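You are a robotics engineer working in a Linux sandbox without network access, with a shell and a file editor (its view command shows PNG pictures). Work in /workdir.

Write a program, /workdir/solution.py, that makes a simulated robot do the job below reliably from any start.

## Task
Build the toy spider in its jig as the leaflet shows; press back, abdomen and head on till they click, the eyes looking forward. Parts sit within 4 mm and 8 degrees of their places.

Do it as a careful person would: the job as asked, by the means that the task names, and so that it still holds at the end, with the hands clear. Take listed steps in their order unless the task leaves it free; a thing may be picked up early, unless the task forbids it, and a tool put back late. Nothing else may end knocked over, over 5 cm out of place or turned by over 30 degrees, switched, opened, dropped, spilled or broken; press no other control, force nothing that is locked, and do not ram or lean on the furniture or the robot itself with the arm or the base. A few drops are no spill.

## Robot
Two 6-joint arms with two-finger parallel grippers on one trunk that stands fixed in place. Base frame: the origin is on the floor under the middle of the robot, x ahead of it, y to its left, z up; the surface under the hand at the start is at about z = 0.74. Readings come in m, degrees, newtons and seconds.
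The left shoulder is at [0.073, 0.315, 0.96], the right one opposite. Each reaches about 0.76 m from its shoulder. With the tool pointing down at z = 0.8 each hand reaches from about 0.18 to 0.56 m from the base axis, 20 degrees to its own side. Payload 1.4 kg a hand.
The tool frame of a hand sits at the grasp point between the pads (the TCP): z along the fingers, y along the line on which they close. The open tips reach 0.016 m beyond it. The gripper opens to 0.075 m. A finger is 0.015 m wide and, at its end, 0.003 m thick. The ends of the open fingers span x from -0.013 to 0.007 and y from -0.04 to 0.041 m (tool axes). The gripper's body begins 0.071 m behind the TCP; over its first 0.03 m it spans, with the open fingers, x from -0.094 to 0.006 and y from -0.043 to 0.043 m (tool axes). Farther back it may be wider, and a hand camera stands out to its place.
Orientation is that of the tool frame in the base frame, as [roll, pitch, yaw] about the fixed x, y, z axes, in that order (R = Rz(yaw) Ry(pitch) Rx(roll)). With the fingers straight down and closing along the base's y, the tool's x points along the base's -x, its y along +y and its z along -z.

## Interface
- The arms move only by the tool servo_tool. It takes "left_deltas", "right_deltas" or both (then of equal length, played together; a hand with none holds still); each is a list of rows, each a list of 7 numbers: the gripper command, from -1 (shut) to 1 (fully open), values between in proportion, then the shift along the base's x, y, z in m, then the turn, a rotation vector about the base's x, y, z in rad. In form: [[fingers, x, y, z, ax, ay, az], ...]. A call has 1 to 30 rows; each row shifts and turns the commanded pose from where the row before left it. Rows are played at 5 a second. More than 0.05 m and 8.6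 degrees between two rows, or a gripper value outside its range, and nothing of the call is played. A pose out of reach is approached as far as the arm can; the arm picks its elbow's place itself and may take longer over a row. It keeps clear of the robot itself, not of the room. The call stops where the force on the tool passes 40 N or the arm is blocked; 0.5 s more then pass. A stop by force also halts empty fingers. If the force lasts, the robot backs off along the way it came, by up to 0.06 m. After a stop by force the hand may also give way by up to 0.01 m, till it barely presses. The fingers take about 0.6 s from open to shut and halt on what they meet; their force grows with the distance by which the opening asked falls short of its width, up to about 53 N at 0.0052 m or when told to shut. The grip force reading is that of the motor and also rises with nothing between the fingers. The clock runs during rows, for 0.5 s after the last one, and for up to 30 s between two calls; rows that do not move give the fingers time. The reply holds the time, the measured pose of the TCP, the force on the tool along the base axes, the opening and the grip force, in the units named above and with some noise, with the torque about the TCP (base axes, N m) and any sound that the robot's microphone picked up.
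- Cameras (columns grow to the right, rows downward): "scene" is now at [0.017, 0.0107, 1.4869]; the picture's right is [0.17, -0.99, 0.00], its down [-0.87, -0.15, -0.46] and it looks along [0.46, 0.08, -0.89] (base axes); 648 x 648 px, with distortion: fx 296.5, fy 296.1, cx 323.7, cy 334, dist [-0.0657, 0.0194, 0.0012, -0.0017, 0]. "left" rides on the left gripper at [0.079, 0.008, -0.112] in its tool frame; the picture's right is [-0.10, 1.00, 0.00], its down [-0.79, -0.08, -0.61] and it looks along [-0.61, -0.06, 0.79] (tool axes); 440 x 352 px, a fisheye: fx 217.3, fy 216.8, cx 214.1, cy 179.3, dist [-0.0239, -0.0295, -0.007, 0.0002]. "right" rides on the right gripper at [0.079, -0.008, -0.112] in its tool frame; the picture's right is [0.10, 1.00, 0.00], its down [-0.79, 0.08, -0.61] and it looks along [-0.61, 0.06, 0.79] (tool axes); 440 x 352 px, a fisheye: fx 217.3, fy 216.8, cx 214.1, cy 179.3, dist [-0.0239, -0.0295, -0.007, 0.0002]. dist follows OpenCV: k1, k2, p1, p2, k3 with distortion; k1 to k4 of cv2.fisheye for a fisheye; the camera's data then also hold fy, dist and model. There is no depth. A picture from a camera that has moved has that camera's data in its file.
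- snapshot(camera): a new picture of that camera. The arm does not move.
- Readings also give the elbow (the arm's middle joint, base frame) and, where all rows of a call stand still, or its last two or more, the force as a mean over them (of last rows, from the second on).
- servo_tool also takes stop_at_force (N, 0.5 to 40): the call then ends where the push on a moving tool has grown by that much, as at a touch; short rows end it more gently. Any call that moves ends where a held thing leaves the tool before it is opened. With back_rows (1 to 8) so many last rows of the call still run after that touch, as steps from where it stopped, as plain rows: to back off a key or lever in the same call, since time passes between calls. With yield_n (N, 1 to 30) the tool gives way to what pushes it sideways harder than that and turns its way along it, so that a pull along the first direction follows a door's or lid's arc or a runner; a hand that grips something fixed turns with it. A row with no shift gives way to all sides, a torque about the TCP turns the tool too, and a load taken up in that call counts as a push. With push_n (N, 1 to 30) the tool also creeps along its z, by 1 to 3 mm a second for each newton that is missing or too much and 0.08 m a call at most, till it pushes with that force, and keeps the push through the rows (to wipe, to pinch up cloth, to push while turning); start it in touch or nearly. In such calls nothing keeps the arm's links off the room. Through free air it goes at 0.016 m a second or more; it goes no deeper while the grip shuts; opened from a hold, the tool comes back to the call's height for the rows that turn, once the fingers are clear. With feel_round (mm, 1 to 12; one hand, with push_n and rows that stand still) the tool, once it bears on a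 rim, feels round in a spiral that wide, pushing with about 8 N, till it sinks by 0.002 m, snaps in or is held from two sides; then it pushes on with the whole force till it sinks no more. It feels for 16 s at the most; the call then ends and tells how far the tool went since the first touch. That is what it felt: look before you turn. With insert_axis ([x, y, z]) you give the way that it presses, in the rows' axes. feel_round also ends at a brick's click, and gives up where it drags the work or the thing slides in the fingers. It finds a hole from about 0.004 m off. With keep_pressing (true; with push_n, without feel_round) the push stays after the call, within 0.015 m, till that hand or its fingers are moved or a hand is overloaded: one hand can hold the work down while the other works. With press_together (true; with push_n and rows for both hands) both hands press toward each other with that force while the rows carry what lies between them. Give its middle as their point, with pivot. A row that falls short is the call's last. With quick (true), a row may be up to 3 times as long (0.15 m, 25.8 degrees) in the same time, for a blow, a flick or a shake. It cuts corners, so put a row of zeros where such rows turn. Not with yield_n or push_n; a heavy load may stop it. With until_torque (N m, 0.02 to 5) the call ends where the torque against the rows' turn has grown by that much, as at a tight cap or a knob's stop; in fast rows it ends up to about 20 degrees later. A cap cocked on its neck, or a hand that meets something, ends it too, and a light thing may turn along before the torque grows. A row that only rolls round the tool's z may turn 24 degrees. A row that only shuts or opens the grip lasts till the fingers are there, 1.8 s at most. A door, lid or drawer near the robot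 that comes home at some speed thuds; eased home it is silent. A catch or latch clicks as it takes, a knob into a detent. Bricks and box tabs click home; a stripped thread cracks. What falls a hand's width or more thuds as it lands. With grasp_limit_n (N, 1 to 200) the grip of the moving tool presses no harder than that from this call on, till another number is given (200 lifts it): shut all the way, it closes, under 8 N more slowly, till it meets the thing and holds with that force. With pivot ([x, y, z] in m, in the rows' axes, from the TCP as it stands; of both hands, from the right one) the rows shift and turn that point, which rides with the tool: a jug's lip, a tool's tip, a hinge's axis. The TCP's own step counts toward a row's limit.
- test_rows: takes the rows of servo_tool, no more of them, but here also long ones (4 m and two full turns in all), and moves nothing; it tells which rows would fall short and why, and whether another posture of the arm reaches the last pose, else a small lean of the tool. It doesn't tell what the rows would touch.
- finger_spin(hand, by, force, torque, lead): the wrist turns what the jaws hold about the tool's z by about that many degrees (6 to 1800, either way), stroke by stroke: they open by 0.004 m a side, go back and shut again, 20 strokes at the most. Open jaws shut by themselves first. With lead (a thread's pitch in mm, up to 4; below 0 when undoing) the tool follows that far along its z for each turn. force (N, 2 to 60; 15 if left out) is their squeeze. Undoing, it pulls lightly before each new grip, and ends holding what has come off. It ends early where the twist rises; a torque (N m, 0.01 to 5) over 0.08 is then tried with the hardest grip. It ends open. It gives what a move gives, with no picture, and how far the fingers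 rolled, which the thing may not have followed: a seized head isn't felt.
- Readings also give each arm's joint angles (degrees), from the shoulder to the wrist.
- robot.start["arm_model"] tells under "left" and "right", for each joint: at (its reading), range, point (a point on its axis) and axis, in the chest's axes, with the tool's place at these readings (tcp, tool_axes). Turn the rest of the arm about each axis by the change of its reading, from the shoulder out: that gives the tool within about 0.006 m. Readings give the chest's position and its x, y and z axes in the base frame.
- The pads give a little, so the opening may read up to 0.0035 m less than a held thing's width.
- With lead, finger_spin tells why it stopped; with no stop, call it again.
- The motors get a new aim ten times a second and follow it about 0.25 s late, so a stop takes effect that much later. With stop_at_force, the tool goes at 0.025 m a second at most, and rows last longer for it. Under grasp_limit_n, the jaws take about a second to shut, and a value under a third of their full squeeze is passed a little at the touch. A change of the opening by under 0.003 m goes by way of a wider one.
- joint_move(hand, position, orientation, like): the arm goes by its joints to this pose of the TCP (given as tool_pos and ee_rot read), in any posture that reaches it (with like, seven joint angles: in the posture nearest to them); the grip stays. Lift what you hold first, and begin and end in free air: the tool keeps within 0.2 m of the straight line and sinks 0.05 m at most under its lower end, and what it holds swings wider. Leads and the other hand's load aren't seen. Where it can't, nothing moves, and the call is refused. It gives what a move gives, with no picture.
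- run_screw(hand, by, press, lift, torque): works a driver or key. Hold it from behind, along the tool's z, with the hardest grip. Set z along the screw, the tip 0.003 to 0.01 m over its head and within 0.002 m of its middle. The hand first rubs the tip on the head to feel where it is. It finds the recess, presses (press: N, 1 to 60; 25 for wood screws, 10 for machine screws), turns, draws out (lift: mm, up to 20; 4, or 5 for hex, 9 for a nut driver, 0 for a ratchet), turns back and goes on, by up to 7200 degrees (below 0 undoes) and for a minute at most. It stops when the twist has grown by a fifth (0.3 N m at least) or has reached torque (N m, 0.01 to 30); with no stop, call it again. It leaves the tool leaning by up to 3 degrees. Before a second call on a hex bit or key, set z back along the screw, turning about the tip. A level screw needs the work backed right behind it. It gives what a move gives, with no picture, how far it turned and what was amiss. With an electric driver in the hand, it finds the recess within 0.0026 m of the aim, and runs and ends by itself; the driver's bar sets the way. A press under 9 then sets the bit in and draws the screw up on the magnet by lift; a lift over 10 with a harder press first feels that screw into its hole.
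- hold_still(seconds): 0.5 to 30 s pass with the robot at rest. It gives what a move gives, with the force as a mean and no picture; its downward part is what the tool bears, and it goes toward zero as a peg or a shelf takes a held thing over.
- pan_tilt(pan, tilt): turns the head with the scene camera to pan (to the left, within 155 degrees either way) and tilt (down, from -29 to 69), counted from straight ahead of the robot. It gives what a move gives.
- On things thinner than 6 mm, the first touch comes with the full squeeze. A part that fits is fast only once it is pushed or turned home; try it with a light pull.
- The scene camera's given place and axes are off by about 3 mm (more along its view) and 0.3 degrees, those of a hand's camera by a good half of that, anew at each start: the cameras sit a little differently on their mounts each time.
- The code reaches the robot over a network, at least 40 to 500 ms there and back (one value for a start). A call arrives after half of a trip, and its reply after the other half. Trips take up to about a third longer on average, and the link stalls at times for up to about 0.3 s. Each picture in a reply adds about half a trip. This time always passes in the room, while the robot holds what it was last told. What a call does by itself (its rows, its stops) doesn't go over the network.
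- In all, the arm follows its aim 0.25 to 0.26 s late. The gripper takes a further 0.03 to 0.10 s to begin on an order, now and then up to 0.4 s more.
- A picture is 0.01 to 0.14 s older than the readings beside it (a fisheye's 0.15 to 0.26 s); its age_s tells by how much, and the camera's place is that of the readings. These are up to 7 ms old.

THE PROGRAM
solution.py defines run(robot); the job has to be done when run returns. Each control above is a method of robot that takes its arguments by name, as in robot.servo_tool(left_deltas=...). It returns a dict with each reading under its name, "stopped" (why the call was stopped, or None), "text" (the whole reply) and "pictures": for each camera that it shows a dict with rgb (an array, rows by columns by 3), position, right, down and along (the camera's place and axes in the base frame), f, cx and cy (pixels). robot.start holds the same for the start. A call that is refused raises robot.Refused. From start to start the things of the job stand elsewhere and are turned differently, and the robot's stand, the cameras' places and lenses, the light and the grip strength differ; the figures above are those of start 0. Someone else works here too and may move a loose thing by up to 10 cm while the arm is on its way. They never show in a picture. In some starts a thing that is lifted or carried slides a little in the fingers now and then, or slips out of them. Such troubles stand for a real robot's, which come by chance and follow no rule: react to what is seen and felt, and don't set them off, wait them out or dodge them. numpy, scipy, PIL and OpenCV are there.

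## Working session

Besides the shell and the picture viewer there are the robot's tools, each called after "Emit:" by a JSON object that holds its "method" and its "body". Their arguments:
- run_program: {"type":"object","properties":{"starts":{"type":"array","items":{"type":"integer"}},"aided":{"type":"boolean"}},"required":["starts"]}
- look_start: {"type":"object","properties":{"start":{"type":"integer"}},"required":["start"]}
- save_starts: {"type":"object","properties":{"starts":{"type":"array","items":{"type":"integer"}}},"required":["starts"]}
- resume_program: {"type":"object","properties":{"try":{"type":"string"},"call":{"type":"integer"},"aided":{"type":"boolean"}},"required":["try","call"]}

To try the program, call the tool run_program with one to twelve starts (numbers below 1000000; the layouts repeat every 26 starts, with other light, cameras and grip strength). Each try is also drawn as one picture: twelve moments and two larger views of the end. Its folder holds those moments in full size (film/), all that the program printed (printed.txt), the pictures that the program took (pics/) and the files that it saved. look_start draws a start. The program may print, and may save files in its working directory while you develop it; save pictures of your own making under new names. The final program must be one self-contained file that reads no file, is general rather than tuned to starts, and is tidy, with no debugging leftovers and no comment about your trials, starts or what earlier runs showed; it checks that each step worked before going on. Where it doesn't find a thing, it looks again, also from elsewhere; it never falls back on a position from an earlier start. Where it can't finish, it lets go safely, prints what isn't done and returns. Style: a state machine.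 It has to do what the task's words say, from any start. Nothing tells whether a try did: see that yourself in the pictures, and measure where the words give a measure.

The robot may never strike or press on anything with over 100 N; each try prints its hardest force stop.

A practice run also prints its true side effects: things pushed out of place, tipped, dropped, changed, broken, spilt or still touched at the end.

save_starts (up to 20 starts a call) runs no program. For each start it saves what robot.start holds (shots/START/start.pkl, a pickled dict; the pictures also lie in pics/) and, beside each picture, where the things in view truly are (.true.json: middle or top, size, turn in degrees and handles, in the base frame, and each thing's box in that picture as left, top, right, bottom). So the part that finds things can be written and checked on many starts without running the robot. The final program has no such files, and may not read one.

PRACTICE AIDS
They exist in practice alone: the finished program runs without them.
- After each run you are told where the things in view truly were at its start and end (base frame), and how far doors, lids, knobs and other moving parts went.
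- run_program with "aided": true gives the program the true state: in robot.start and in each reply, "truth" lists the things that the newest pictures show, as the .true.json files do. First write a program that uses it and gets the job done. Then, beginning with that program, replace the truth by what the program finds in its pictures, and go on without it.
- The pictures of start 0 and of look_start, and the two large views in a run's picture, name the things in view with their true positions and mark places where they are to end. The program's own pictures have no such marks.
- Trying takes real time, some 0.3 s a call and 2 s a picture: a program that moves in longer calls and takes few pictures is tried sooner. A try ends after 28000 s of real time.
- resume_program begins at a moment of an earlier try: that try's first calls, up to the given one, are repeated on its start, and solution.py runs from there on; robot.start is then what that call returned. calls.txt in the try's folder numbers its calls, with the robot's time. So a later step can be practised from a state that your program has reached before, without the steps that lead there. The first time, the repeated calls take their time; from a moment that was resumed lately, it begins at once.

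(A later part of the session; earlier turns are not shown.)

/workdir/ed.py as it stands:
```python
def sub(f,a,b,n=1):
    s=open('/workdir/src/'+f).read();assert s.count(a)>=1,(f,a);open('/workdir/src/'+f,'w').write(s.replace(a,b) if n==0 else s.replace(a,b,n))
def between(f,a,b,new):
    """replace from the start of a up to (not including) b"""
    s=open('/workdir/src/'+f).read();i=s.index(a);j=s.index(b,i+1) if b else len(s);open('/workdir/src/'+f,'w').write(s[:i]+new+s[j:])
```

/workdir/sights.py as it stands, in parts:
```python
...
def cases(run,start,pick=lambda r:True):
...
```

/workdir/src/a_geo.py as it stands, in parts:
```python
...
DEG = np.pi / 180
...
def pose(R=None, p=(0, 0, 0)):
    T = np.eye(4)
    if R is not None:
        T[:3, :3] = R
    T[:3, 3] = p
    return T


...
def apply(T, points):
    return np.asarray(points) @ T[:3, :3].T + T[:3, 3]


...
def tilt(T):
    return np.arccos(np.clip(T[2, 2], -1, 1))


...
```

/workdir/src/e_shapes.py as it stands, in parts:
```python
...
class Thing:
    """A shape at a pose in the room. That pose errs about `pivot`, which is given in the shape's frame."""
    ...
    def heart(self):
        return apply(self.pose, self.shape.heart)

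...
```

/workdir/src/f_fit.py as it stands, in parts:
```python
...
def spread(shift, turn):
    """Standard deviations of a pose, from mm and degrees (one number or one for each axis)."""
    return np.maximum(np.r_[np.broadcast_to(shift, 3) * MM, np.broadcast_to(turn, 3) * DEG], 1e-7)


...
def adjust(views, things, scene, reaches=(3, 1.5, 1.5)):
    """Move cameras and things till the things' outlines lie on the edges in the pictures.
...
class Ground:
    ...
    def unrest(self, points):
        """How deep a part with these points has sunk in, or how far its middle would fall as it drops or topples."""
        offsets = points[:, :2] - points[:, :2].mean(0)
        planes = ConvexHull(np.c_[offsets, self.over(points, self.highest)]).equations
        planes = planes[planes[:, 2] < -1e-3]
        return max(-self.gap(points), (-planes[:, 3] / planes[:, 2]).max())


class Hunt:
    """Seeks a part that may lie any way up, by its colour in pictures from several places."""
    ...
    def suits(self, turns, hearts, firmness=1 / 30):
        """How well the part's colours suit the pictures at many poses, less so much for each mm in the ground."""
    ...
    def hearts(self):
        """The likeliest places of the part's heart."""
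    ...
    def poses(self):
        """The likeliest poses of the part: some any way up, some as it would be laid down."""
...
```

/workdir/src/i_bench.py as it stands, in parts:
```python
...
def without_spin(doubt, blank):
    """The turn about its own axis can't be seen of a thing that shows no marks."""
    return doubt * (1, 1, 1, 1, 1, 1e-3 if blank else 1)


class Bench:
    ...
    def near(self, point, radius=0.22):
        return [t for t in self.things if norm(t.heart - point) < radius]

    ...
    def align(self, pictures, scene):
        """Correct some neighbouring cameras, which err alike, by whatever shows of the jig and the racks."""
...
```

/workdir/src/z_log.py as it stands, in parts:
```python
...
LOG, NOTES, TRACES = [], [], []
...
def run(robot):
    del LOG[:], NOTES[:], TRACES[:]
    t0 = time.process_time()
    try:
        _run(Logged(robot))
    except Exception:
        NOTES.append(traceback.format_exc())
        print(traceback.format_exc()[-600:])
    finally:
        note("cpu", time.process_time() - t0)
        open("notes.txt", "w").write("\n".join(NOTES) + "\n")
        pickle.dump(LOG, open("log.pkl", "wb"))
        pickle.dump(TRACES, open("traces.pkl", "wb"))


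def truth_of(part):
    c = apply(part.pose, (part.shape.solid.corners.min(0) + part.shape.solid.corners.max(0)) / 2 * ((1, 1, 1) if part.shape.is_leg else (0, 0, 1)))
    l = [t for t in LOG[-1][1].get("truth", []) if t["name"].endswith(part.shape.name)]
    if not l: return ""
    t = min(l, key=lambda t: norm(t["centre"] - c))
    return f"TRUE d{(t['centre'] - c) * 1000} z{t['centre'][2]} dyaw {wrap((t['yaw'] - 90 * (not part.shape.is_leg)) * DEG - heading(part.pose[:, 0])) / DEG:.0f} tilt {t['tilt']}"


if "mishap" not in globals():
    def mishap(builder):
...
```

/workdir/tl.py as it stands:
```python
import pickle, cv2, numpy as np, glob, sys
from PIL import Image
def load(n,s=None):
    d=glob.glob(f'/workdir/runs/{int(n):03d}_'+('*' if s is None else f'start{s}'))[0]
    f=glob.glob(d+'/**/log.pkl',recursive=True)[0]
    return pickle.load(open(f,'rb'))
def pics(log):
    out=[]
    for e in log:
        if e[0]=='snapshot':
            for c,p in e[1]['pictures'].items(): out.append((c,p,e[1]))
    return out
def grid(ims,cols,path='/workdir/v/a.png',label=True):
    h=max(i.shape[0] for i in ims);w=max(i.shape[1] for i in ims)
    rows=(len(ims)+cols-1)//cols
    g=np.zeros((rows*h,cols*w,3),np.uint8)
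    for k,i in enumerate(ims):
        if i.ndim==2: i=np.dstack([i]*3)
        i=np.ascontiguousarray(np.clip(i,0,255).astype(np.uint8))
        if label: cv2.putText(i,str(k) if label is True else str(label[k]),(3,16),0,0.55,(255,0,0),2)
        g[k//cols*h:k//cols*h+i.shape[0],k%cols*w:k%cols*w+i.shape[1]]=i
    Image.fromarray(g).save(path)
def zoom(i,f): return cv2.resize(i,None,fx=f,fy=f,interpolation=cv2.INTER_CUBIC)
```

```bash
cd /workdir; awk '/DROP abdomen/{k=1} k' runs/021_start2/notes.txt | grep -v "settle\|STATE\|miss\|MISS\|align" | cut -c1-190 | head -70
```

```text
c391 p101 DROP abdomen [ 315.6 -119.2  811. ]
c392 p101 TROUBLE the abdomen slipped out of the fingers
c405 p104 hunt [(1.02, 0.74, 154, 4), (1.02, 0.74, 154, 4), (0.99, 0.71, 154, 5), (0.98, 0.69, 149, 6), (0.98, 0.69, 153, 5)]
c405 p104 FOUND 153.65 3.80 TRUE d[ 1.8 -0.8 -1. ] z0.764 dyaw 70 tilt 0
c407 p104 ===== abdomen left False 74 50.00 61.38
c410 p105 loose 0.57 abdomen [ 0.  -0.   0.9 -0.   0.   0. ] part [-2.6  2.5  0.2  0.9  1.9 -2.1] TRUE d[ 4.9 -3.4 -0.9] z0.764 dyaw 72 tilt 0
c412 p106 loose 0.50 abdomen [ 0.1  0.   1.5 -0.  -0.   0. ] part [ 1.1 -0.   0.3  0.4  3.  -4.5] TRUE d[ 4.8 -2.8 -0.8] z0.764 dyaw 77 tilt 0
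c415 p106 TROUBLE the left hand did not get where it should
c417 p106 ===== abdomen left False 5 50.00 10.00
c420 p107 loose 0.57 abdomen [-0. -0.  0. -0.  0. -0.] part [ 3.3 -0.4 -0.   0.9  0.3  0.6] TRUE d[ 1.6 -2.8 -0.8] z0.764 dyaw 77 tilt 0
c422 p108 loose 0.53 abdomen [ 0.   0.  -0.3  0.  -0.   0. ] part [-0.1 -0.2  0.2 -0.7  0.9 -0.9] TRUE d[ 2.1 -2.2 -0.8] z0.764 dyaw 78 tilt 0
c425 p108 at grasp [ 0.3  1.1 -0.2 -0.2  0.1  0.1] 0.50
c426 p108 closed 47.90 1.15
c428 p109 held 0.62 [-1.3 -0.8 -2.8 -2.2 13.2 -0.1] 47.90
c428 p109 lifted TRUE d[ 3.3 -1.6 -3.2] z0.781 dyaw 78 tilt 0
c431 p110 held 0.66 [ 0.4 -0.6 -5.  -3.9 16.8 -0.3] 47.90
c431 p110 load [-29.9   3.8 -80.2   0.3   4.3  -0.7] TRUE d[ 3.3 -1.  -1.4] z0.849 dyaw 76 tilt 13
c433 p110 down 770.73 1.60
c434 p110 down 767.93 2.84
c435 p110 down 767.43 7.96
c451 p113 hunt [(1.03, 0.73, 154, 4), (1.03, 0.73, 155, 4), (1.02, 0.72, 155, 4), (1.01, 0.72, 162, 2), (1.01, 0.71, 150, 6)]
c451 p113 FOUND 154.41 4.45 TRUE d[ 3.3  3.2 -1.1] z0.764 dyaw -118 tilt 0
c453 p113 ===== abdomen right False 25 50.00 47.69
c456 p114 loose 0.51 abdomen [-0.1 -0.  -0.6 -0.1 -0.  -0. ] part [1.7 1.2 1.2 6.6 3.5 0.8] TRUE d[ 2.9 -0.5 -1.1] z0.764 dyaw -119 tilt 0
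c458 p115 loose 0.39 abdomen [ 0.   0.  -1.3 -0.  -0.   0. ] part [-1.   1.3  0.5  3.8 -0.6 -1.7] TRUE d[ 3.9 -3.3 -1.2] z0.764 dyaw -117 tilt 0
c458 p115 TROUBLE the abdomen is not seen where it was
c472 p118 hunt [(1.04, 0.74, 152, 4), (1.03, 0.74, 155, 5), (1.03, 0.72, 155, 5), (1.0, 0.7, 150, 6), (0.99, 0.69, 149, 6)]
c472 p118 FOUND 152.04 3.98 TRUE d[ 3.5  3.4 -1. ] z0.764 dyaw 159 tilt 0
c474 p118 ===== abdomen right False 24 50.00 57.07
c477 p119 loose 0.54 abdomen [-0.  -0.   1.5  0.   0.  -0.1] part [-3.1  0.4 -0.3 -0.2 -1.6  9.6] TRUE d[ 4.3  2.2 -0.9] z0.764 dyaw 150 tilt 0
c479 p120 loose 0.63 abdomen [ 0.1 -0.1  1.3 -0.  -0.   0. ] part [ 2.3  0.   0.8  2.3  5.7 -0.4] TRUE d[ 4.2  1.4 -0.8] z0.764 dyaw 150 tilt 0
c481 p120 at grasp [ 14.   -2.  -11.7   0.4   3.6   0.2] 31.60
c482 p120 closed 41.30 20.33
c483 p120 TEXT None right hand out of reach, approached as far as the arm can: row 1 (row 1: the arm can't take that pose from this posture; short by 0.0 m and 5.0 degrees)
c484 p120 ===== abdomen right False 62 50.00 47.59
c487 p121 loose 0.38 abdomen [-0.1  0.1 -1.5 -0.1  0.   0. ] part [10.  10.7  0.8  2.4  4.8  1.2] TRUE d[ 3.9 -4.3 -0.9] z0.764 dyaw 147 tilt 0
c487 p121 TROUBLE the abdomen is not seen where it was
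c501 p124 hunt [(1.07, 0.77, 154, 4), (1.06, 0.76, 152, 4), (1.04, 0.74, 155, 4), (1.03, 0.73, 157, 4), (1.03, 0.74, 163, 2)]
c501 p124 FOUND 153.63 3.95 TRUE d[ 1.8  1.7 -1. ] z0.764 dyaw 30 tilt 0
c503 p124 ===== abdomen right False 34 50.00 61.35
c506 p125 loose 0.52 abdomen [-0.  -0.   0.5 -0.   0.  -0. ] part [-2.  -0.4  0.1  1.6 -0.2  0.5] TRUE d[ 3.7  1.4 -0.9] z0.764 dyaw 30 tilt 0
c508 p126 loose 0.61 abdomen [ 0.1  0.   0.4  0.  -0.   0. ] part [ 0.9  2.7  0.4 -2.7  6.3 -2.5] TRUE d[ 5.5  0.  -0.9] z0.764 dyaw 30 tilt 0
c510 p127 loose 0.56 abdomen [-0. -0. -0.  0.  0.  0.] part [-0.   0.4 -0.1 -0.1 -1.1 -1.3] TRUE d[ 5.3 -0.2 -0.9] z0.764 dyaw 32 tilt 0
c514 p127 at grasp [ 4.9 -3.4 -5.6  0.5  1.4  0.7] 30.40
c515 p127 closed 44.90 28.54
c516 p127 TEXT None right hand out of reach, approached as far as the arm can: row 1 (row 1: the arm can't take that pose from this posture; short by 0.0 m and 5.0 degrees)
c519 p127 ===== abdomen left False 1 50.00 15.00
c522 p128 loose 0.76 abdomen [-0.  -0.1 -0.7  0.   0.  -0. ] part [ 6.1  6.5 -0.4 -2.8 -0.4 -0.1] TRUE d[ 4.  -0.7 -1. ] z0.764 dyaw 29 tilt 0
c524 p129 loose 0.57 abdomen [-0.1  0.1  1.3  0.   0.   0. ] part [-1.   1.5 -0.6 -2.  -1.8 -0.4] TRUE d[ 4.4 -1.4 -0.8] z0.764 dyaw 29 tilt 0
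c526 p129 at grasp [-0.1  0.2  0.   0.2  0.1 -0.1] 2.00
c527 p129 closed 47.90 1.79
c529 p130 held 0.57 [-5.1 -0.1  1.6 -0.7 23.2  0. ] 47.90
c529 p130 SLID 0.46 0.57
c529 p130 lifted TRUE d[ 1.5  2.  -0.1] z0.782 dyaw 32 tilt 0
c532 p131 held 0.72 [-4.1 -0.   0.  -0.7 23.9  0. ] 47.90
c532 p131 load [-29.7 -11.7 -78.2   0.1   1.4  -0.5] TRUE d[ 2.8  0.9 -0.5] z0.849 dyaw 29 tilt 17
c534 p131 down 771.73 2.52
c535 p131 down 769.31 2.43
c536 p131 down 768.20 7.50
c551 p134 hunt [(1.05, 0.76, 160, 2), (1.05, 0.75, 154, 4), (1.04, 0.76, 169, 1), (1.04, 0.73, 150, 6), (1.02, 0.72, 151, 5)]
c551 p134 FOUND 160.31 2.21 TRUE d[ 4.5  0.6 -1.3] z0.764 dyaw -94 tilt 0
c551 p134 ===== abdomen left False 0 50.00 15.00
c554 p135 loose 0.78 abdomen [ 0.  -0.1 -0.7  0.   0.   0. ] part [-0.8  1.7 -0.4 -2.7 -1.5 -0.1] TRUE d[ 4.8 -0.  -1.4] z0.764 dyaw -93 tilt 0
c556 p136 loose 0.50 abdomen [ 0.   0.1  1.3  0.  -0.   0. ] part [ 0.8  1.4 -0.3 -1.7  0.7 -1. ] TRUE d[ 4.4 -0.7 -1.3] z0.764 dyaw -92 tilt 0
c557 p136 at grasp [-0.7 -0.5 -0.  -0.1 -0.1 -0.3] 1.60
c558 p136 closed 47.40 1.93
c560 p137 held 0.65 [-1.8 -0.9 -1.2 -3.  19.7  0.2] 47.40
c560 p137 SLID 0.46 0.65
c560 p137 lifted TRUE d[ 3.7 -0.2 -2.9] z0.782 dyaw -95 tilt 0
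c563 p138 held 0.69 [-1.7 -0.6 -1.7 -4.1 18.8  0.3] 47.40
```

```bash
cd /workdir && cat show.py t13.py grab.py sights.py; python3 show.py 21 2 103,104,106,110 4 130 110 2>&1 | tail -3
```

```text
"""show.py run start pic[,pic..] [zoom [w h [cx cy]]] [raw]"""
from tl import *
raw='raw' in sys.argv;a=[x for x in sys.argv if x!='raw']
n,s=int(a[1]),int(a[2]);idx=[int(x) for x in a[3].split(',')];f=float(a[4]) if len(a)>4 else 1.5
L=load(n,s);P=pics(L);TR=pickle.load(open(f'/workdir/runs/{n:03d}_start{s}/traces.pkl','rb'));ims=[]
for i in idx:
    rgb=P[i][1]['rgb'];im=zoom((255*(rgb/255.)**.75).astype(np.uint8),f)
    for uv,ok in ({t[1]:t[2:] for t in TR if t[0]==i%len(P)}.values() if not raw else []):
        for p,k in zip(uv,ok): cv2.circle(im,tuple(np.round((p+.5)*f-.5).astype(int)),int(f>2.5),(0,255,255) if k else (255,0,0),-1)
    if len(a)>6:
        w,h=int(a[5]),int(a[6]);cx,cy=(int(a[7]),int(a[8])) if len(a)>8 else (214,140)
        im=im[max(0,int((cy-h/2)*f)):int((cy+h/2)*f),max(0,int((cx-w/2)*f)):int((cx+w/2)*f)]
    ims.append(im)
grid(ims,max(1,min(len(ims),int(1700//ims[0].shape[1]))),label=idx)
"""t13.py run:start:p ...: view hunts (overlay + mask)"""
from sights import *
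ims=[]
for a in sys.argv[1:]:
    run,s,pn=map(int,a.split(':'))
    for r,b,arm,ps,t in cases(run,s,lambda r:r['k']=='hunt' and r['p']==pn):
        ok=b.hunt(ps,t,r['rest'][0]);print(a,' | '.join(say(x)[:100] for x in N))
        l=min([x for x in r['truth'] if x['name'].endswith(t.shape.name) and t.shape.is_leg<=(x['tilt']>5)],key=lambda x:norm((x['centre']-r['rest'][0])[:2]));c=np.array(l['centre'])
        scene=[x for x in b.things if x is not t];H=Hunt(ps,t.shape,scene+[b.leaflet],c)
        for p,m in zip(ps,H.masks):
            ims.append(cv2.resize(overlay(p,[t]*ok,scene,3,c,130),(390,390)))
        u,v=p.project(apply(inv(p.pose),c)).astype(int);ims.append(cv2.resize(np.dstack([(m[max(0,v-65):v+65,max(0,u-65):u+65]*255).astype(np.uint8)]*3),(390,390)))
        ims.append(cv2.resize(p.rgb.astype(np.uint8),(390,390)))
grid(ims,4)
"""grab.py RUN..: replay runs and store the inputs of every sighting -> runs/X/sights.pkl"""
from replay import *
import os,multiprocessing as mp
def one(d):
    if os.path.exists(d+'/sights.pkl'): return
    R=[]
    def hook(G):
        B=G['Bench'];G['print']=lambda *a:None
        def wrap(name):
            old=getattr(B,name)
            def f(b,*a):
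                P=a[0] if name=='hunt' else [x for x in a if isinstance(x,G['Picture'])]
                arm=[x for x in a if isinstance(x,G['Arm'])];th=[x for x in a if isinstance(x,G['Thing'])];I=lambda t:b.things.index(t) if t in b.things else None
                r=dict(k=name,pics=[(p.number,p.pose,p.pivot,[T for _,T in p.hidden_by]) for p in P],things=[(t.shape.name,t.pose,t.pivot,I(t.base),t.place) for t in b.things],leaflet=b.leaflet.pose,
                  thing=I(th[0]) if th else None,rest=[tuple(x) if isinstance(x,tuple) else x for x in a if isinstance(x,(tuple,np.ndarray))],truth=G['LOG'][-1][1].get('truth'))
                if arm: r['arm']={k:(I(v) if k=='held' else v.copy() if isinstance(v,np.ndarray) else v) for k,v in vars(arm[0]).items() if k in('name','error','doubt','sighted_at','held','in_hand','mount','pose','joints','width','read')}
                R.append(r);r['result']=old(b,*a);return r['result']
            setattr(B,name,f)
        for n in('sight','sight_loose','sight_held','sight_jig','sight_fitted','hunt'):
            if hasattr(B,n): wrap(n)
    n,s=d[5:].split('_start');replay(int(n),int(s),d+'/solution.py',hook);pickle.dump(R,open(d+'/sights.pkl','wb'))
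if __name__=='__main__':
    mp.Pool(2).map(one,sorted(sum((glob.glob(f'runs/{int(r):03d}_*') for r in sys.argv[1:]),[])),1)
"""rebuild the stored sightings with the present source"""
from dev import *
import dev,types
np.set_printoptions(precision=1,suppress=True,linewidth=200)
SH={s.name:s for s in vars(dev).values() if isinstance(s,Shape)}
N=[];TR={}
dev.note=lambda *a:N.append(a)
exec(open('src/z_log.py').read().split('def truth_of')[1].split('\n\n\n')[0].join(['def truth_of','']).replace('LOG[-1][1].get("truth", [])','(TR["t"] or [])'));dev.truth_of=truth_of
def say(a): return ' '.join(f'{x:.2f}' if isinstance(x,(float,np.floating)) else str(x) for x in a)
def cases(run,start,pick=lambda r:True):
    d=f'runs/{run:03d}_start{start}';L=load(run,start);P=pics(L)
    for r in pickle.load(open(d+'/sights.pkl','rb')):
        r['p']=r['pics'][-1][0];i=r['thing'] if r['thing'] is not None else r.get('arm',{}).get('held');r['name']=r['things'][i][0] if i is not None else ''
        if not pick(r): continue
        b=Bench();b.missing=[]
        for n,T,pv,_,pl in r['things']: t=Thing(SH[n],T);t.pivot=pv;t.place=pl;b.things.append(t)
        for t,x in zip(b.things,r['things']): t.base=None if x[3] is None else b.things[x[3]]
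        b.belly,b.jig=b.things[:2];b.leaflet=Thing(LEAFLET,r['leaflet']);arm=None;ps=[]
        if 'arm' in r:
            arm=Arm(types.SimpleNamespace(start=L[0][1]),r['arm']['name']);vars(arm).update({k:v.copy() if isinstance(v,np.ndarray) else v for k,v in r['arm'].items()});arm.held=None if arm.held is None else b.things[arm.held]
        for num,T,pv,hb in r['pics']:
            p=Picture(P[num][1]);p.pose,p.pivot=T,pv;p.hidden_by=[(s.solid,X) for (s,_),X in zip(hand_parts(0)[:3],hb)];ps.append(p)
        TR['t']=r['truth'];del N[:]
        yield r,b,arm,ps,None if i is None else b.things[i]
def runs(*rs):
    return [(int(d[5:8]),int(d.split('start')[1])) for r in rs for d in sorted(glob.glob(f'runs/{int(r):03d}_*'))]
def overlay(p,things,scene=(),f=4,around=None,w=100):
    im=zoom((255*(p.rgb/255.)**.75).astype(np.uint8),f)
    for t in things:
        o=outline_of(p,t,list(scene));T=inv(p.pose)@t.pose;o.match(T,1.5);ok=(np.abs(o.misses(T))<1)&(o.weight>.2)
        for q,k in zip(p.project(apply(T,o.points)),ok): cv2.circle(im,tuple(np.round((q+.5)*f-.5).astype(int)),1,(0,255,255) if k else (255,0,0),-1)
    if around is not None:
        u,v=p.project(apply(inv(p.pose),around));im=im[max(0,int((v-w/2)*f)):int((v+w/2)*f),max(0,int((u-w/2)*f)):int((u+w/2)*f)]
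    return im
```

View /workdir/v/a.png

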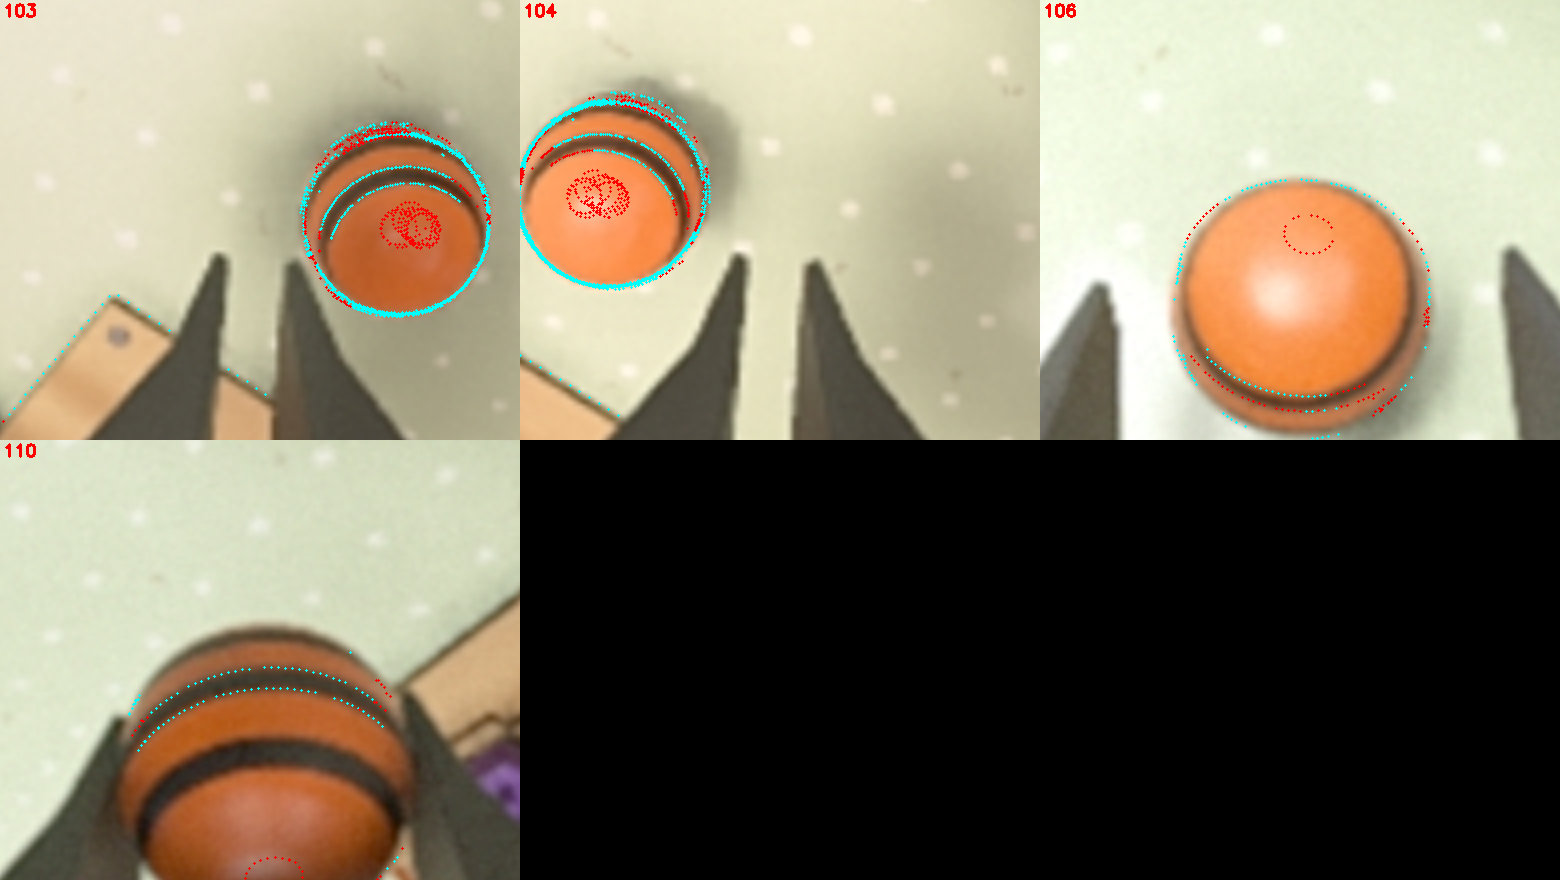

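```bash
cd /workdir && grep -h "loose.*abdomen" runs/016_*/notes.txt | awk '{print $4}' | sort -n | xargs; cat replay.py | head -40; time python3 grab.py 21
```

```text
0.83 0.86 0.88 0.89 0.89 0.89 0.89 0.89 0.89 0.90 0.90 0.90 0.90 0.91 0.91 0.91 0.92 0.92 0.93 0.93 0.93 0.93 0.94 0.94 0.94 0.97 0.97
from tl import *
class End(BaseException): pass
class Fake:
    class Refused(Exception): pass
    def __init__(s,log): s.log=log;s.i=0;s.start=log[0][1]
    def __getattr__(s,name):
        def call(**k):
            s.i+=1
            if s.i>=len(s.log) or s.log[s.i][0]!=name: raise End(f'diverged at {s.i} of {len(s.log)}')
            return s.log[s.i][1]
        return call
def replay(n,st,path,hook=None):
    G={};exec(compile(open(path).read(),path,'exec'),G)
    if hook: hook(G)
    try: G['_run'](G['Logged'](Fake(load(n,st))))
    except (End,G['Trouble']) as e: print(e)
    return G
if __name__=='__main__':
    OBS={}
    for n,st in((8,9),(9,11),(9,15)):
        def hook(G):
            old=G['outline_of']
            def oo(p,t,scene,most=500):
                if most==500:
                    C=G['inv'](p.pose);OBS[n,st,p.number,t.shape.name]=(C@t.pose,[(x.shape.name,C@x.pose) for x in scene if x is not t],[T for _,T in p.hidden_by],p.pose)
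                return old(p,t,scene,most)
            G['outline_of']=oo
        replay(n,st,f'runs/{n:03d}_start{st}/sol.py',hook)
    pickle.dump(OBS,open('obs.pkl','wb'))
    import collections;print(collections.Counter(k[3] for k in OBS))
Still running in the background as job /tmp/bash_jobs.1000/2e37b2bb5242 (pid 7070).
```

```bash
cd /workdir && ls -la runs/021_*/sights.pkl; tail -qn1 runs/021_*/notes.txt; ps aux | grep grab | head
```

```text
-rw-r--r-- 1 agent agent 1031588 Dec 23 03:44 runs/021_start0/sights.pkl
-rw-r--r-- 1 agent agent  356204 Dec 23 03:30 runs/021_start11/sights.pkl
-rw-r--r-- 1 agent agent  366704 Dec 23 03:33 runs/021_start13/sights.pkl
c918 p198 cpu 345.99
c253 p67 cpu 62.61
c279 p70 cpu 70.55
c841 p195 cpu 640.89
c837 p199 cpu 396.13
c55 p14 cpu 18.16
agent     7313  0.0  0.0   4320  2640 ?        S    03:47   0:00 grep grab
```

```bash
cd /workdir && python3 - <<'E'
from ed import *
sub('z_log.py','''if "mishap" not in globals():''','''SIGHTS = []


def _wrap(name):
    old = getattr(Bench, name)

    def f(b, *a):
        P = a[0] if name == 'hunt' else [x for x in a if isinstance(x, Picture)]
        arm = [x for x in a if isinstance(x, Arm)]; th = [x for x in a if isinstance(x, Thing)]; I = lambda t: b.things.index(t) if t in b.things else None
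        r = dict(k=name, pics=[(p.number, p.pose, p.pivot, [T for _, T in p.hidden_by]) for p in P], things=[(t.shape.name, t.pose, t.pivot, I(t.base), t.place) for t in b.things], leaflet=b.leaflet.pose,
                 thing=I(th[0]) if th else None, rest=[tuple(x) if isinstance(x, tuple) else x for x in a if isinstance(x, (tuple, np.ndarray))], truth=LOG[-1][1].get('truth'))
        if arm: r['arm'] = {k: (I(v) if k == 'held' else v.copy() if isinstance(v, np.ndarray) else v) for k, v in vars(arm[0]).items() if k in ('name', 'error', 'doubt', 'sighted_at', 'held', 'in_hand', 'mount', 'pose', 'joints', 'width', 'read')}
        SIGHTS.append(r); r['result'] = old(b, *a); return r['result']
    setattr(Bench, name, f)


for _n in ('sight', 'sight_held', 'sight_jig', 'sight_fitted', 'hunt'):
    _wrap(_n)

if "mishap" not in globals():''')
sub('z_log.py','''    del LOG[:], NOTES[:], TRACES[:]''','''    del LOG[:], NOTES[:], TRACES[:], SIGHTS[:]''')
sub('z_log.py','''        pickle.dump(TRACES, open("traces.pkl", "wb"))''','''        pickle.dump(TRACES, open("traces.pkl", "wb"))
        pickle.dump(SIGHTS, open("sights.pkl", "wb"))''')
E
cat dev.py | head -12
cat > t14.py <<'E'
"""t14.py run:start:p : all candidates of a hunt"""
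from sights import *
for a in sys.argv[1:]:
    run,s,pn=map(int,a.split(':'))
    for r,b,arm,ps,t in cases(run,s,lambda r:r['k']=='hunt' and r['p']==pn):
        around=r['rest'][0];scene=[x for x in b.near(around,.35) if x is not t];b.align(ps,scene)
        H=Hunt(ps,t.shape,scene+[b.leaflet],around);cams=[p.pose for p in ps];print(a,[h*1000 for h in H.hearts()][:3])
        for T in H.poses():
            g=Thing(t.shape,T);sh=adjust({p:spread(.5,.2) for p in ps},{g:without_spin(spread(4,10),t.shape.round)},scene,(4,2.5,1.5,1))[g]
            print(f"{tilt(T)/DEG:.0f}->{tilt(g.pose)/DEG:.0f} share {sh:.2f} suits {H.suits(g.pose[None,:3,:3],g.heart[None],0)[0]:.2f} unrest {H.ground.unrest(apply(g.pose,t.shape.cloud))*1000:.0f}",truth_of(g))
            for p,c in zip(ps,cams): p.pose=c
E
awk '/DROP abdomen/{k=1} k' runs/021_start0/notes.txt | grep  "FOUND\|TROUBLE\|=====\|DROP" | cut -c1-120
```

```text
from tl import *
import time
def trace(o):
    global LAST;LAST=o
def note(*a): print(*a)
for f in sorted(glob.glob('/workdir/src/[a-y]_*.py')): exec(compile(open(f).read(),f,'exec'))
np.set_printoptions(precision=3,suppress=True,linewidth=200)
def shots(log):
    out=[];last=log[0][1]
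    for e in log:
        if e[0]=='snapshot':
            for c,p in e[1]['pictures'].items():
c359 p94 DROP abdomen [433.1 -58.9 796.7]
c360 p94 TROUBLE the abdomen slipped out of the fingers
c381 p99 FOUND 149.77 1.46 TRUE d[ 1.1 -3.7 -0.7] z0.764 dyaw 154 tilt 0
c381 p99 ===== abdomen right False 0 50.00 15.00
c386 p100 ===== abdomen left False 27 50.00 61.58
c418 p107 FOUND 177.63 3.40 TRUE d[ 2.9 -2.3 -0.3] z0.764 dyaw -91 tilt 111
c420 p107 ===== abdomen right False 29 50.00 59.90
c454 p114 FOUND 153.38 -1.72 TRUE d[ 2.2 -4.1 -1.1] z0.764 dyaw 38 tilt 147
c456 p114 ===== abdomen right False 28 50.00 58.40
c463 p116 TROUBLE the fingers missed the abdomen
c465 p116 ===== abdomen right False 22 50.00 57.41
c468 p117 ===== abdomen right False 24 50.00 57.48
c473 p118 ===== abdomen left False 31 50.00 58.18
c478 p120 TROUBLE the abdomen does not lie as was thought
c482 p120 ===== abdomen right False 13 50.00 44.52
c485 p121 TROUBLE the abdomen is not seen where it was
c498 p124 FOUND 153.69 1.35 TRUE d[ 2.5 -2.4 -1.1] z0.764 dyaw 154 tilt 152
c500 p124 ===== abdomen right False 24 50.00 47.06
c503 p125 TROUBLE the abdomen is not seen where it was
c516 p128 FOUND 153.88 1.33 TRUE d[ 2.3 -2.2 -1. ] z0.764 dyaw -158 tilt 152
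c518 p128 ===== abdomen right False 23 50.00 49.92
c521 p129 TROUBLE the abdomen is not seen where it was
c534 p132 FOUND 155.24 1.85 TRUE d[ 2.2 -2.5 -1.2] z0.764 dyaw 90 tilt 152
c536 p132 ===== abdomen right False 24 50.00 48.44
c539 p133 TROUBLE the abdomen is not seen where it was
c552 p136 FOUND 155.67 1.52 TRUE d[ 2.3 -2.6 -1.1] z0.764 dyaw -162 tilt 152
c554 p136 ===== abdomen right False 23 50.00 48.73
c557 p137 TROUBLE the abdomen is not seen where it was
c570 p140 FOUND 153.51 2.56 TRUE d[ 0.8 -2.7 -1.1] z0.764 dyaw 39 tilt 152
c572 p140 ===== abdomen right False 30 50.00 59.65
c586 p144 TROUBLE the abdomen has slid too far in the fingers
c590 p145 TROUBLE the abdomen has slid too far in the fingers
c594 p146 TROUBLE the abdomen has slid too far in the fingers
c598 p147 TROUBLE the abdomen has slid too far in the fingers
c640 p150 FOUND 160.00 2.32 TRUE d[ 4.5 -1.2 -1.1] z0.764 dyaw 179 tilt 85
c643 p150 ===== abdomen left False 22 50.00 58.63
c658 p154 TROUBLE the abdomen is not seen in the fingers
c662 p155 TROUBLE the abdomen is not seen in the fingers
c711 p158 FOUND 0.00 1.28 TRUE d[ 3.5 -3.7 -0. ] z0.764 dyaw 122 tilt 0
c711 p158 ===== abdomen left True 12 50.00 30.00
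c733 p164 ===== head left True 1 34.00 15.00
c747 p168 DROP head [483.1 151.3 843.1]
c748 p168 TROUBLE the head slipped out of the fingers
c760 p171 FOUND 117.97 1.26 TRUE d[ 2.9 -4.7 -0.3] z0.757 dyaw 160 tilt 119
c763 p171 ===== head left False 8 34.00 15.00
c769 p173 TROUBLE the head is not seen where it was
c783 p176 FOUND 117.28 1.12 TRUE d[ 3.3 -3.7 -0.3] z0.757 dyaw 157 tilt 119
c786 p176 ===== head left False 8 34.00 15.00
c821 p183 FOUND 45.71 1.93 TRUE d[ 3.7 -4.4 -2. ] z0.757 dyaw 169 tilt 90
c823 p183 ===== head right False 4 34.00 55.67
c856 p190 FOUND 41.17 2.23 TRUE d[ 3.6 -6.2 -2.2] z0.757 dyaw -142 tilt 119
c858 p190 ===== head right False 19 34.00 41.17
c873 p194 TROUBLE the head has slid too far in the fingers
c877 p195 TROUBLE the head has slid too far in the fingers
c881 p196 TROUBLE the head has slid too far in the fingers
c885 p197 TROUBLE the head has slid too far in the fingers
```

```bash
cd /workdir && python3 t14.py 21:0:99 21:0:107 21:0:150
```

```text
21:0:99 [array([435.9, -58.8, 759.2]), array([420.9, -64.8, 786.2])]
150->152 share 0.70 suits 0.55 unrest 6 TRUE d[-1.3 -5.7  5. ] z0.764 dyaw 84 tilt 0
154->157 share 0.72 suits 0.53 unrest 4 TRUE d[ 1.5 -4.6  2.3] z0.764 dyaw 11 tilt 0
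138->138 share 0.55 suits 0.50 unrest 4 TRUE d[-0.  -5.5  2.5] z0.764 dyaw 34 tilt 0
156->157 share 0.67 suits 0.53 unrest 4 TRUE d[ 1.7 -5.1  2.8] z0.764 dyaw -56 tilt 0
144->150 share 0.74 suits 0.51 unrest 1 TRUE d[ 1.1 -3.7  0.7] z0.764 dyaw 154 tilt 0
134->148 share 0.71 suits 0.50 unrest 1 TRUE d[ 1.1 -3.7  0.3] z0.764 dyaw 134 tilt 0
159->160 share 0.70 suits 0.53 unrest 5 TRUE d[ 1.  -4.4  3.4] z0.764 dyaw -136 tilt 0
171->161 share 0.71 suits 0.53 unrest 4 TRUE d[ 1.5 -4.   2.8] z0.764 dyaw -74 tilt 0
11->1 share 0.79 suits 0.37 unrest 2 TRUE d[ 1.6 -4.4  1.5] z0.764 dyaw -18 tilt 0
0->0 share 0.80 suits 0.37 unrest 0 TRUE d[ 2.6 -3.8  0. ] z0.764 dyaw -26 tilt 0
21:0:107 [array([296. ,  21. , 759.2]), array([290. ,  33. , 786.2])]
171->176 share 0.68 suits 0.51 unrest 3 TRUE d[ 2.9 -2.3  3.1] z0.764 dyaw 100 tilt 111
169->175 share 0.65 suits 0.52 unrest 4 TRUE d[ 2.7 -2.3  3.2] z0.764 dyaw 126 tilt 111
166->169 share 0.61 suits 0.52 unrest 3 TRUE d[ 3.2 -2.7  2.2] z0.764 dyaw -170 tilt 111
169->173 share 0.63 suits 0.53 unrest 4 TRUE d[ 2.7 -1.7  3.7] z0.764 dyaw 47 tilt 111
176->178 share 0.66 suits 0.51 unrest 3 TRUE d[ 3.1 -2.5  2.8] z0.764 dyaw 151 tilt 111
178->178 share 0.69 suits 0.52 unrest 3 TRUE d[ 2.9 -2.3  3.1] z0.764 dyaw -91 tilt 111
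164->169 share 0.63 suits 0.53 unrest 4 TRUE d[ 3.  -2.2  2.7] z0.764 dyaw -10 tilt 111
171->172 share 0.62 suits 0.52 unrest 5 TRUE d[ 2.3 -2.1  3.9] z0.764 dyaw 27 tilt 111
13->12 share 0.46 suits 0.40 unrest 1 TRUE d[ 3.4 -3.1 -0.3] z0.764 dyaw -15 tilt 111
0->9 share 0.49 suits 0.38 unrest 4 TRUE d[ 5.  -5.4 -4.2] z0.764 dyaw -14 tilt 111
21:0:150 [array([296. , -21. , 762.2]), array([284. , -33. , 789.2])]
158->160 share 0.69 suits 0.54 unrest 2 TRUE d[ 4.5 -1.3  1.1] z0.764 dyaw -93 tilt 85
158->156 share 0.71 suits 0.54 unrest 1 TRUE d[ 4.  -0.2 -0.5] z0.764 dyaw 18 tilt 85
158->160 share 0.70 suits 0.54 unrest 2 TRUE d[ 4.5 -1.2  1.2] z0.764 dyaw 179 tilt 85
158->155 share 0.71 suits 0.53 unrest 1 TRUE d[ 3.8 -0.4 -0.1] z0.764 dyaw -49 tilt 85
167->162 share 0.69 suits 0.53 unrest 2 TRUE d[ 4.8 -1.2  1.1] z0.764 dyaw 97 tilt 85
150->152 share 0.63 suits 0.48 unrest 1 TRUE d[ 3.6 -0.5  0.5] z0.764 dyaw 58 tilt 85
161->155 share 0.68 suits 0.49 unrest 2 TRUE d[ 3.7 -0.5  1. ] z0.764 dyaw 177 tilt 85
138->150 share 0.70 suits 0.51 unrest 2 TRUE d[ 3.7 -0.9  1.1] z0.764 dyaw 18 tilt 85
20->21 share 0.38 suits 0.34 unrest 3 TRUE d[ 4.1 -1.2  0.6] z0.764 dyaw -105 tilt 85
5->14 share 0.23 suits 0.34 unrest 2 TRUE d[ 5.4  0.4 -2.6] z0.764 dyaw -110 tilt 85
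```

```bash
cd /workdir && python3 t13.py 21:0:99 21:0:107 21:0:150 21:0:183 | cut -c1-50
```

```text
21:0:99 align [0. 0. 0.] 163.10 | hunt [(1.0, 0.74
21:0:107 align [0. 0. 0.] 122.29 | hunt [(0.93, 0.
21:0:150 align [ 0.  -0.8 -0.8] 81.87 | hunt [(0.9
21:0:183 align [0.8 0.  0. ] 124.15 | hunt [(1.3, 
```

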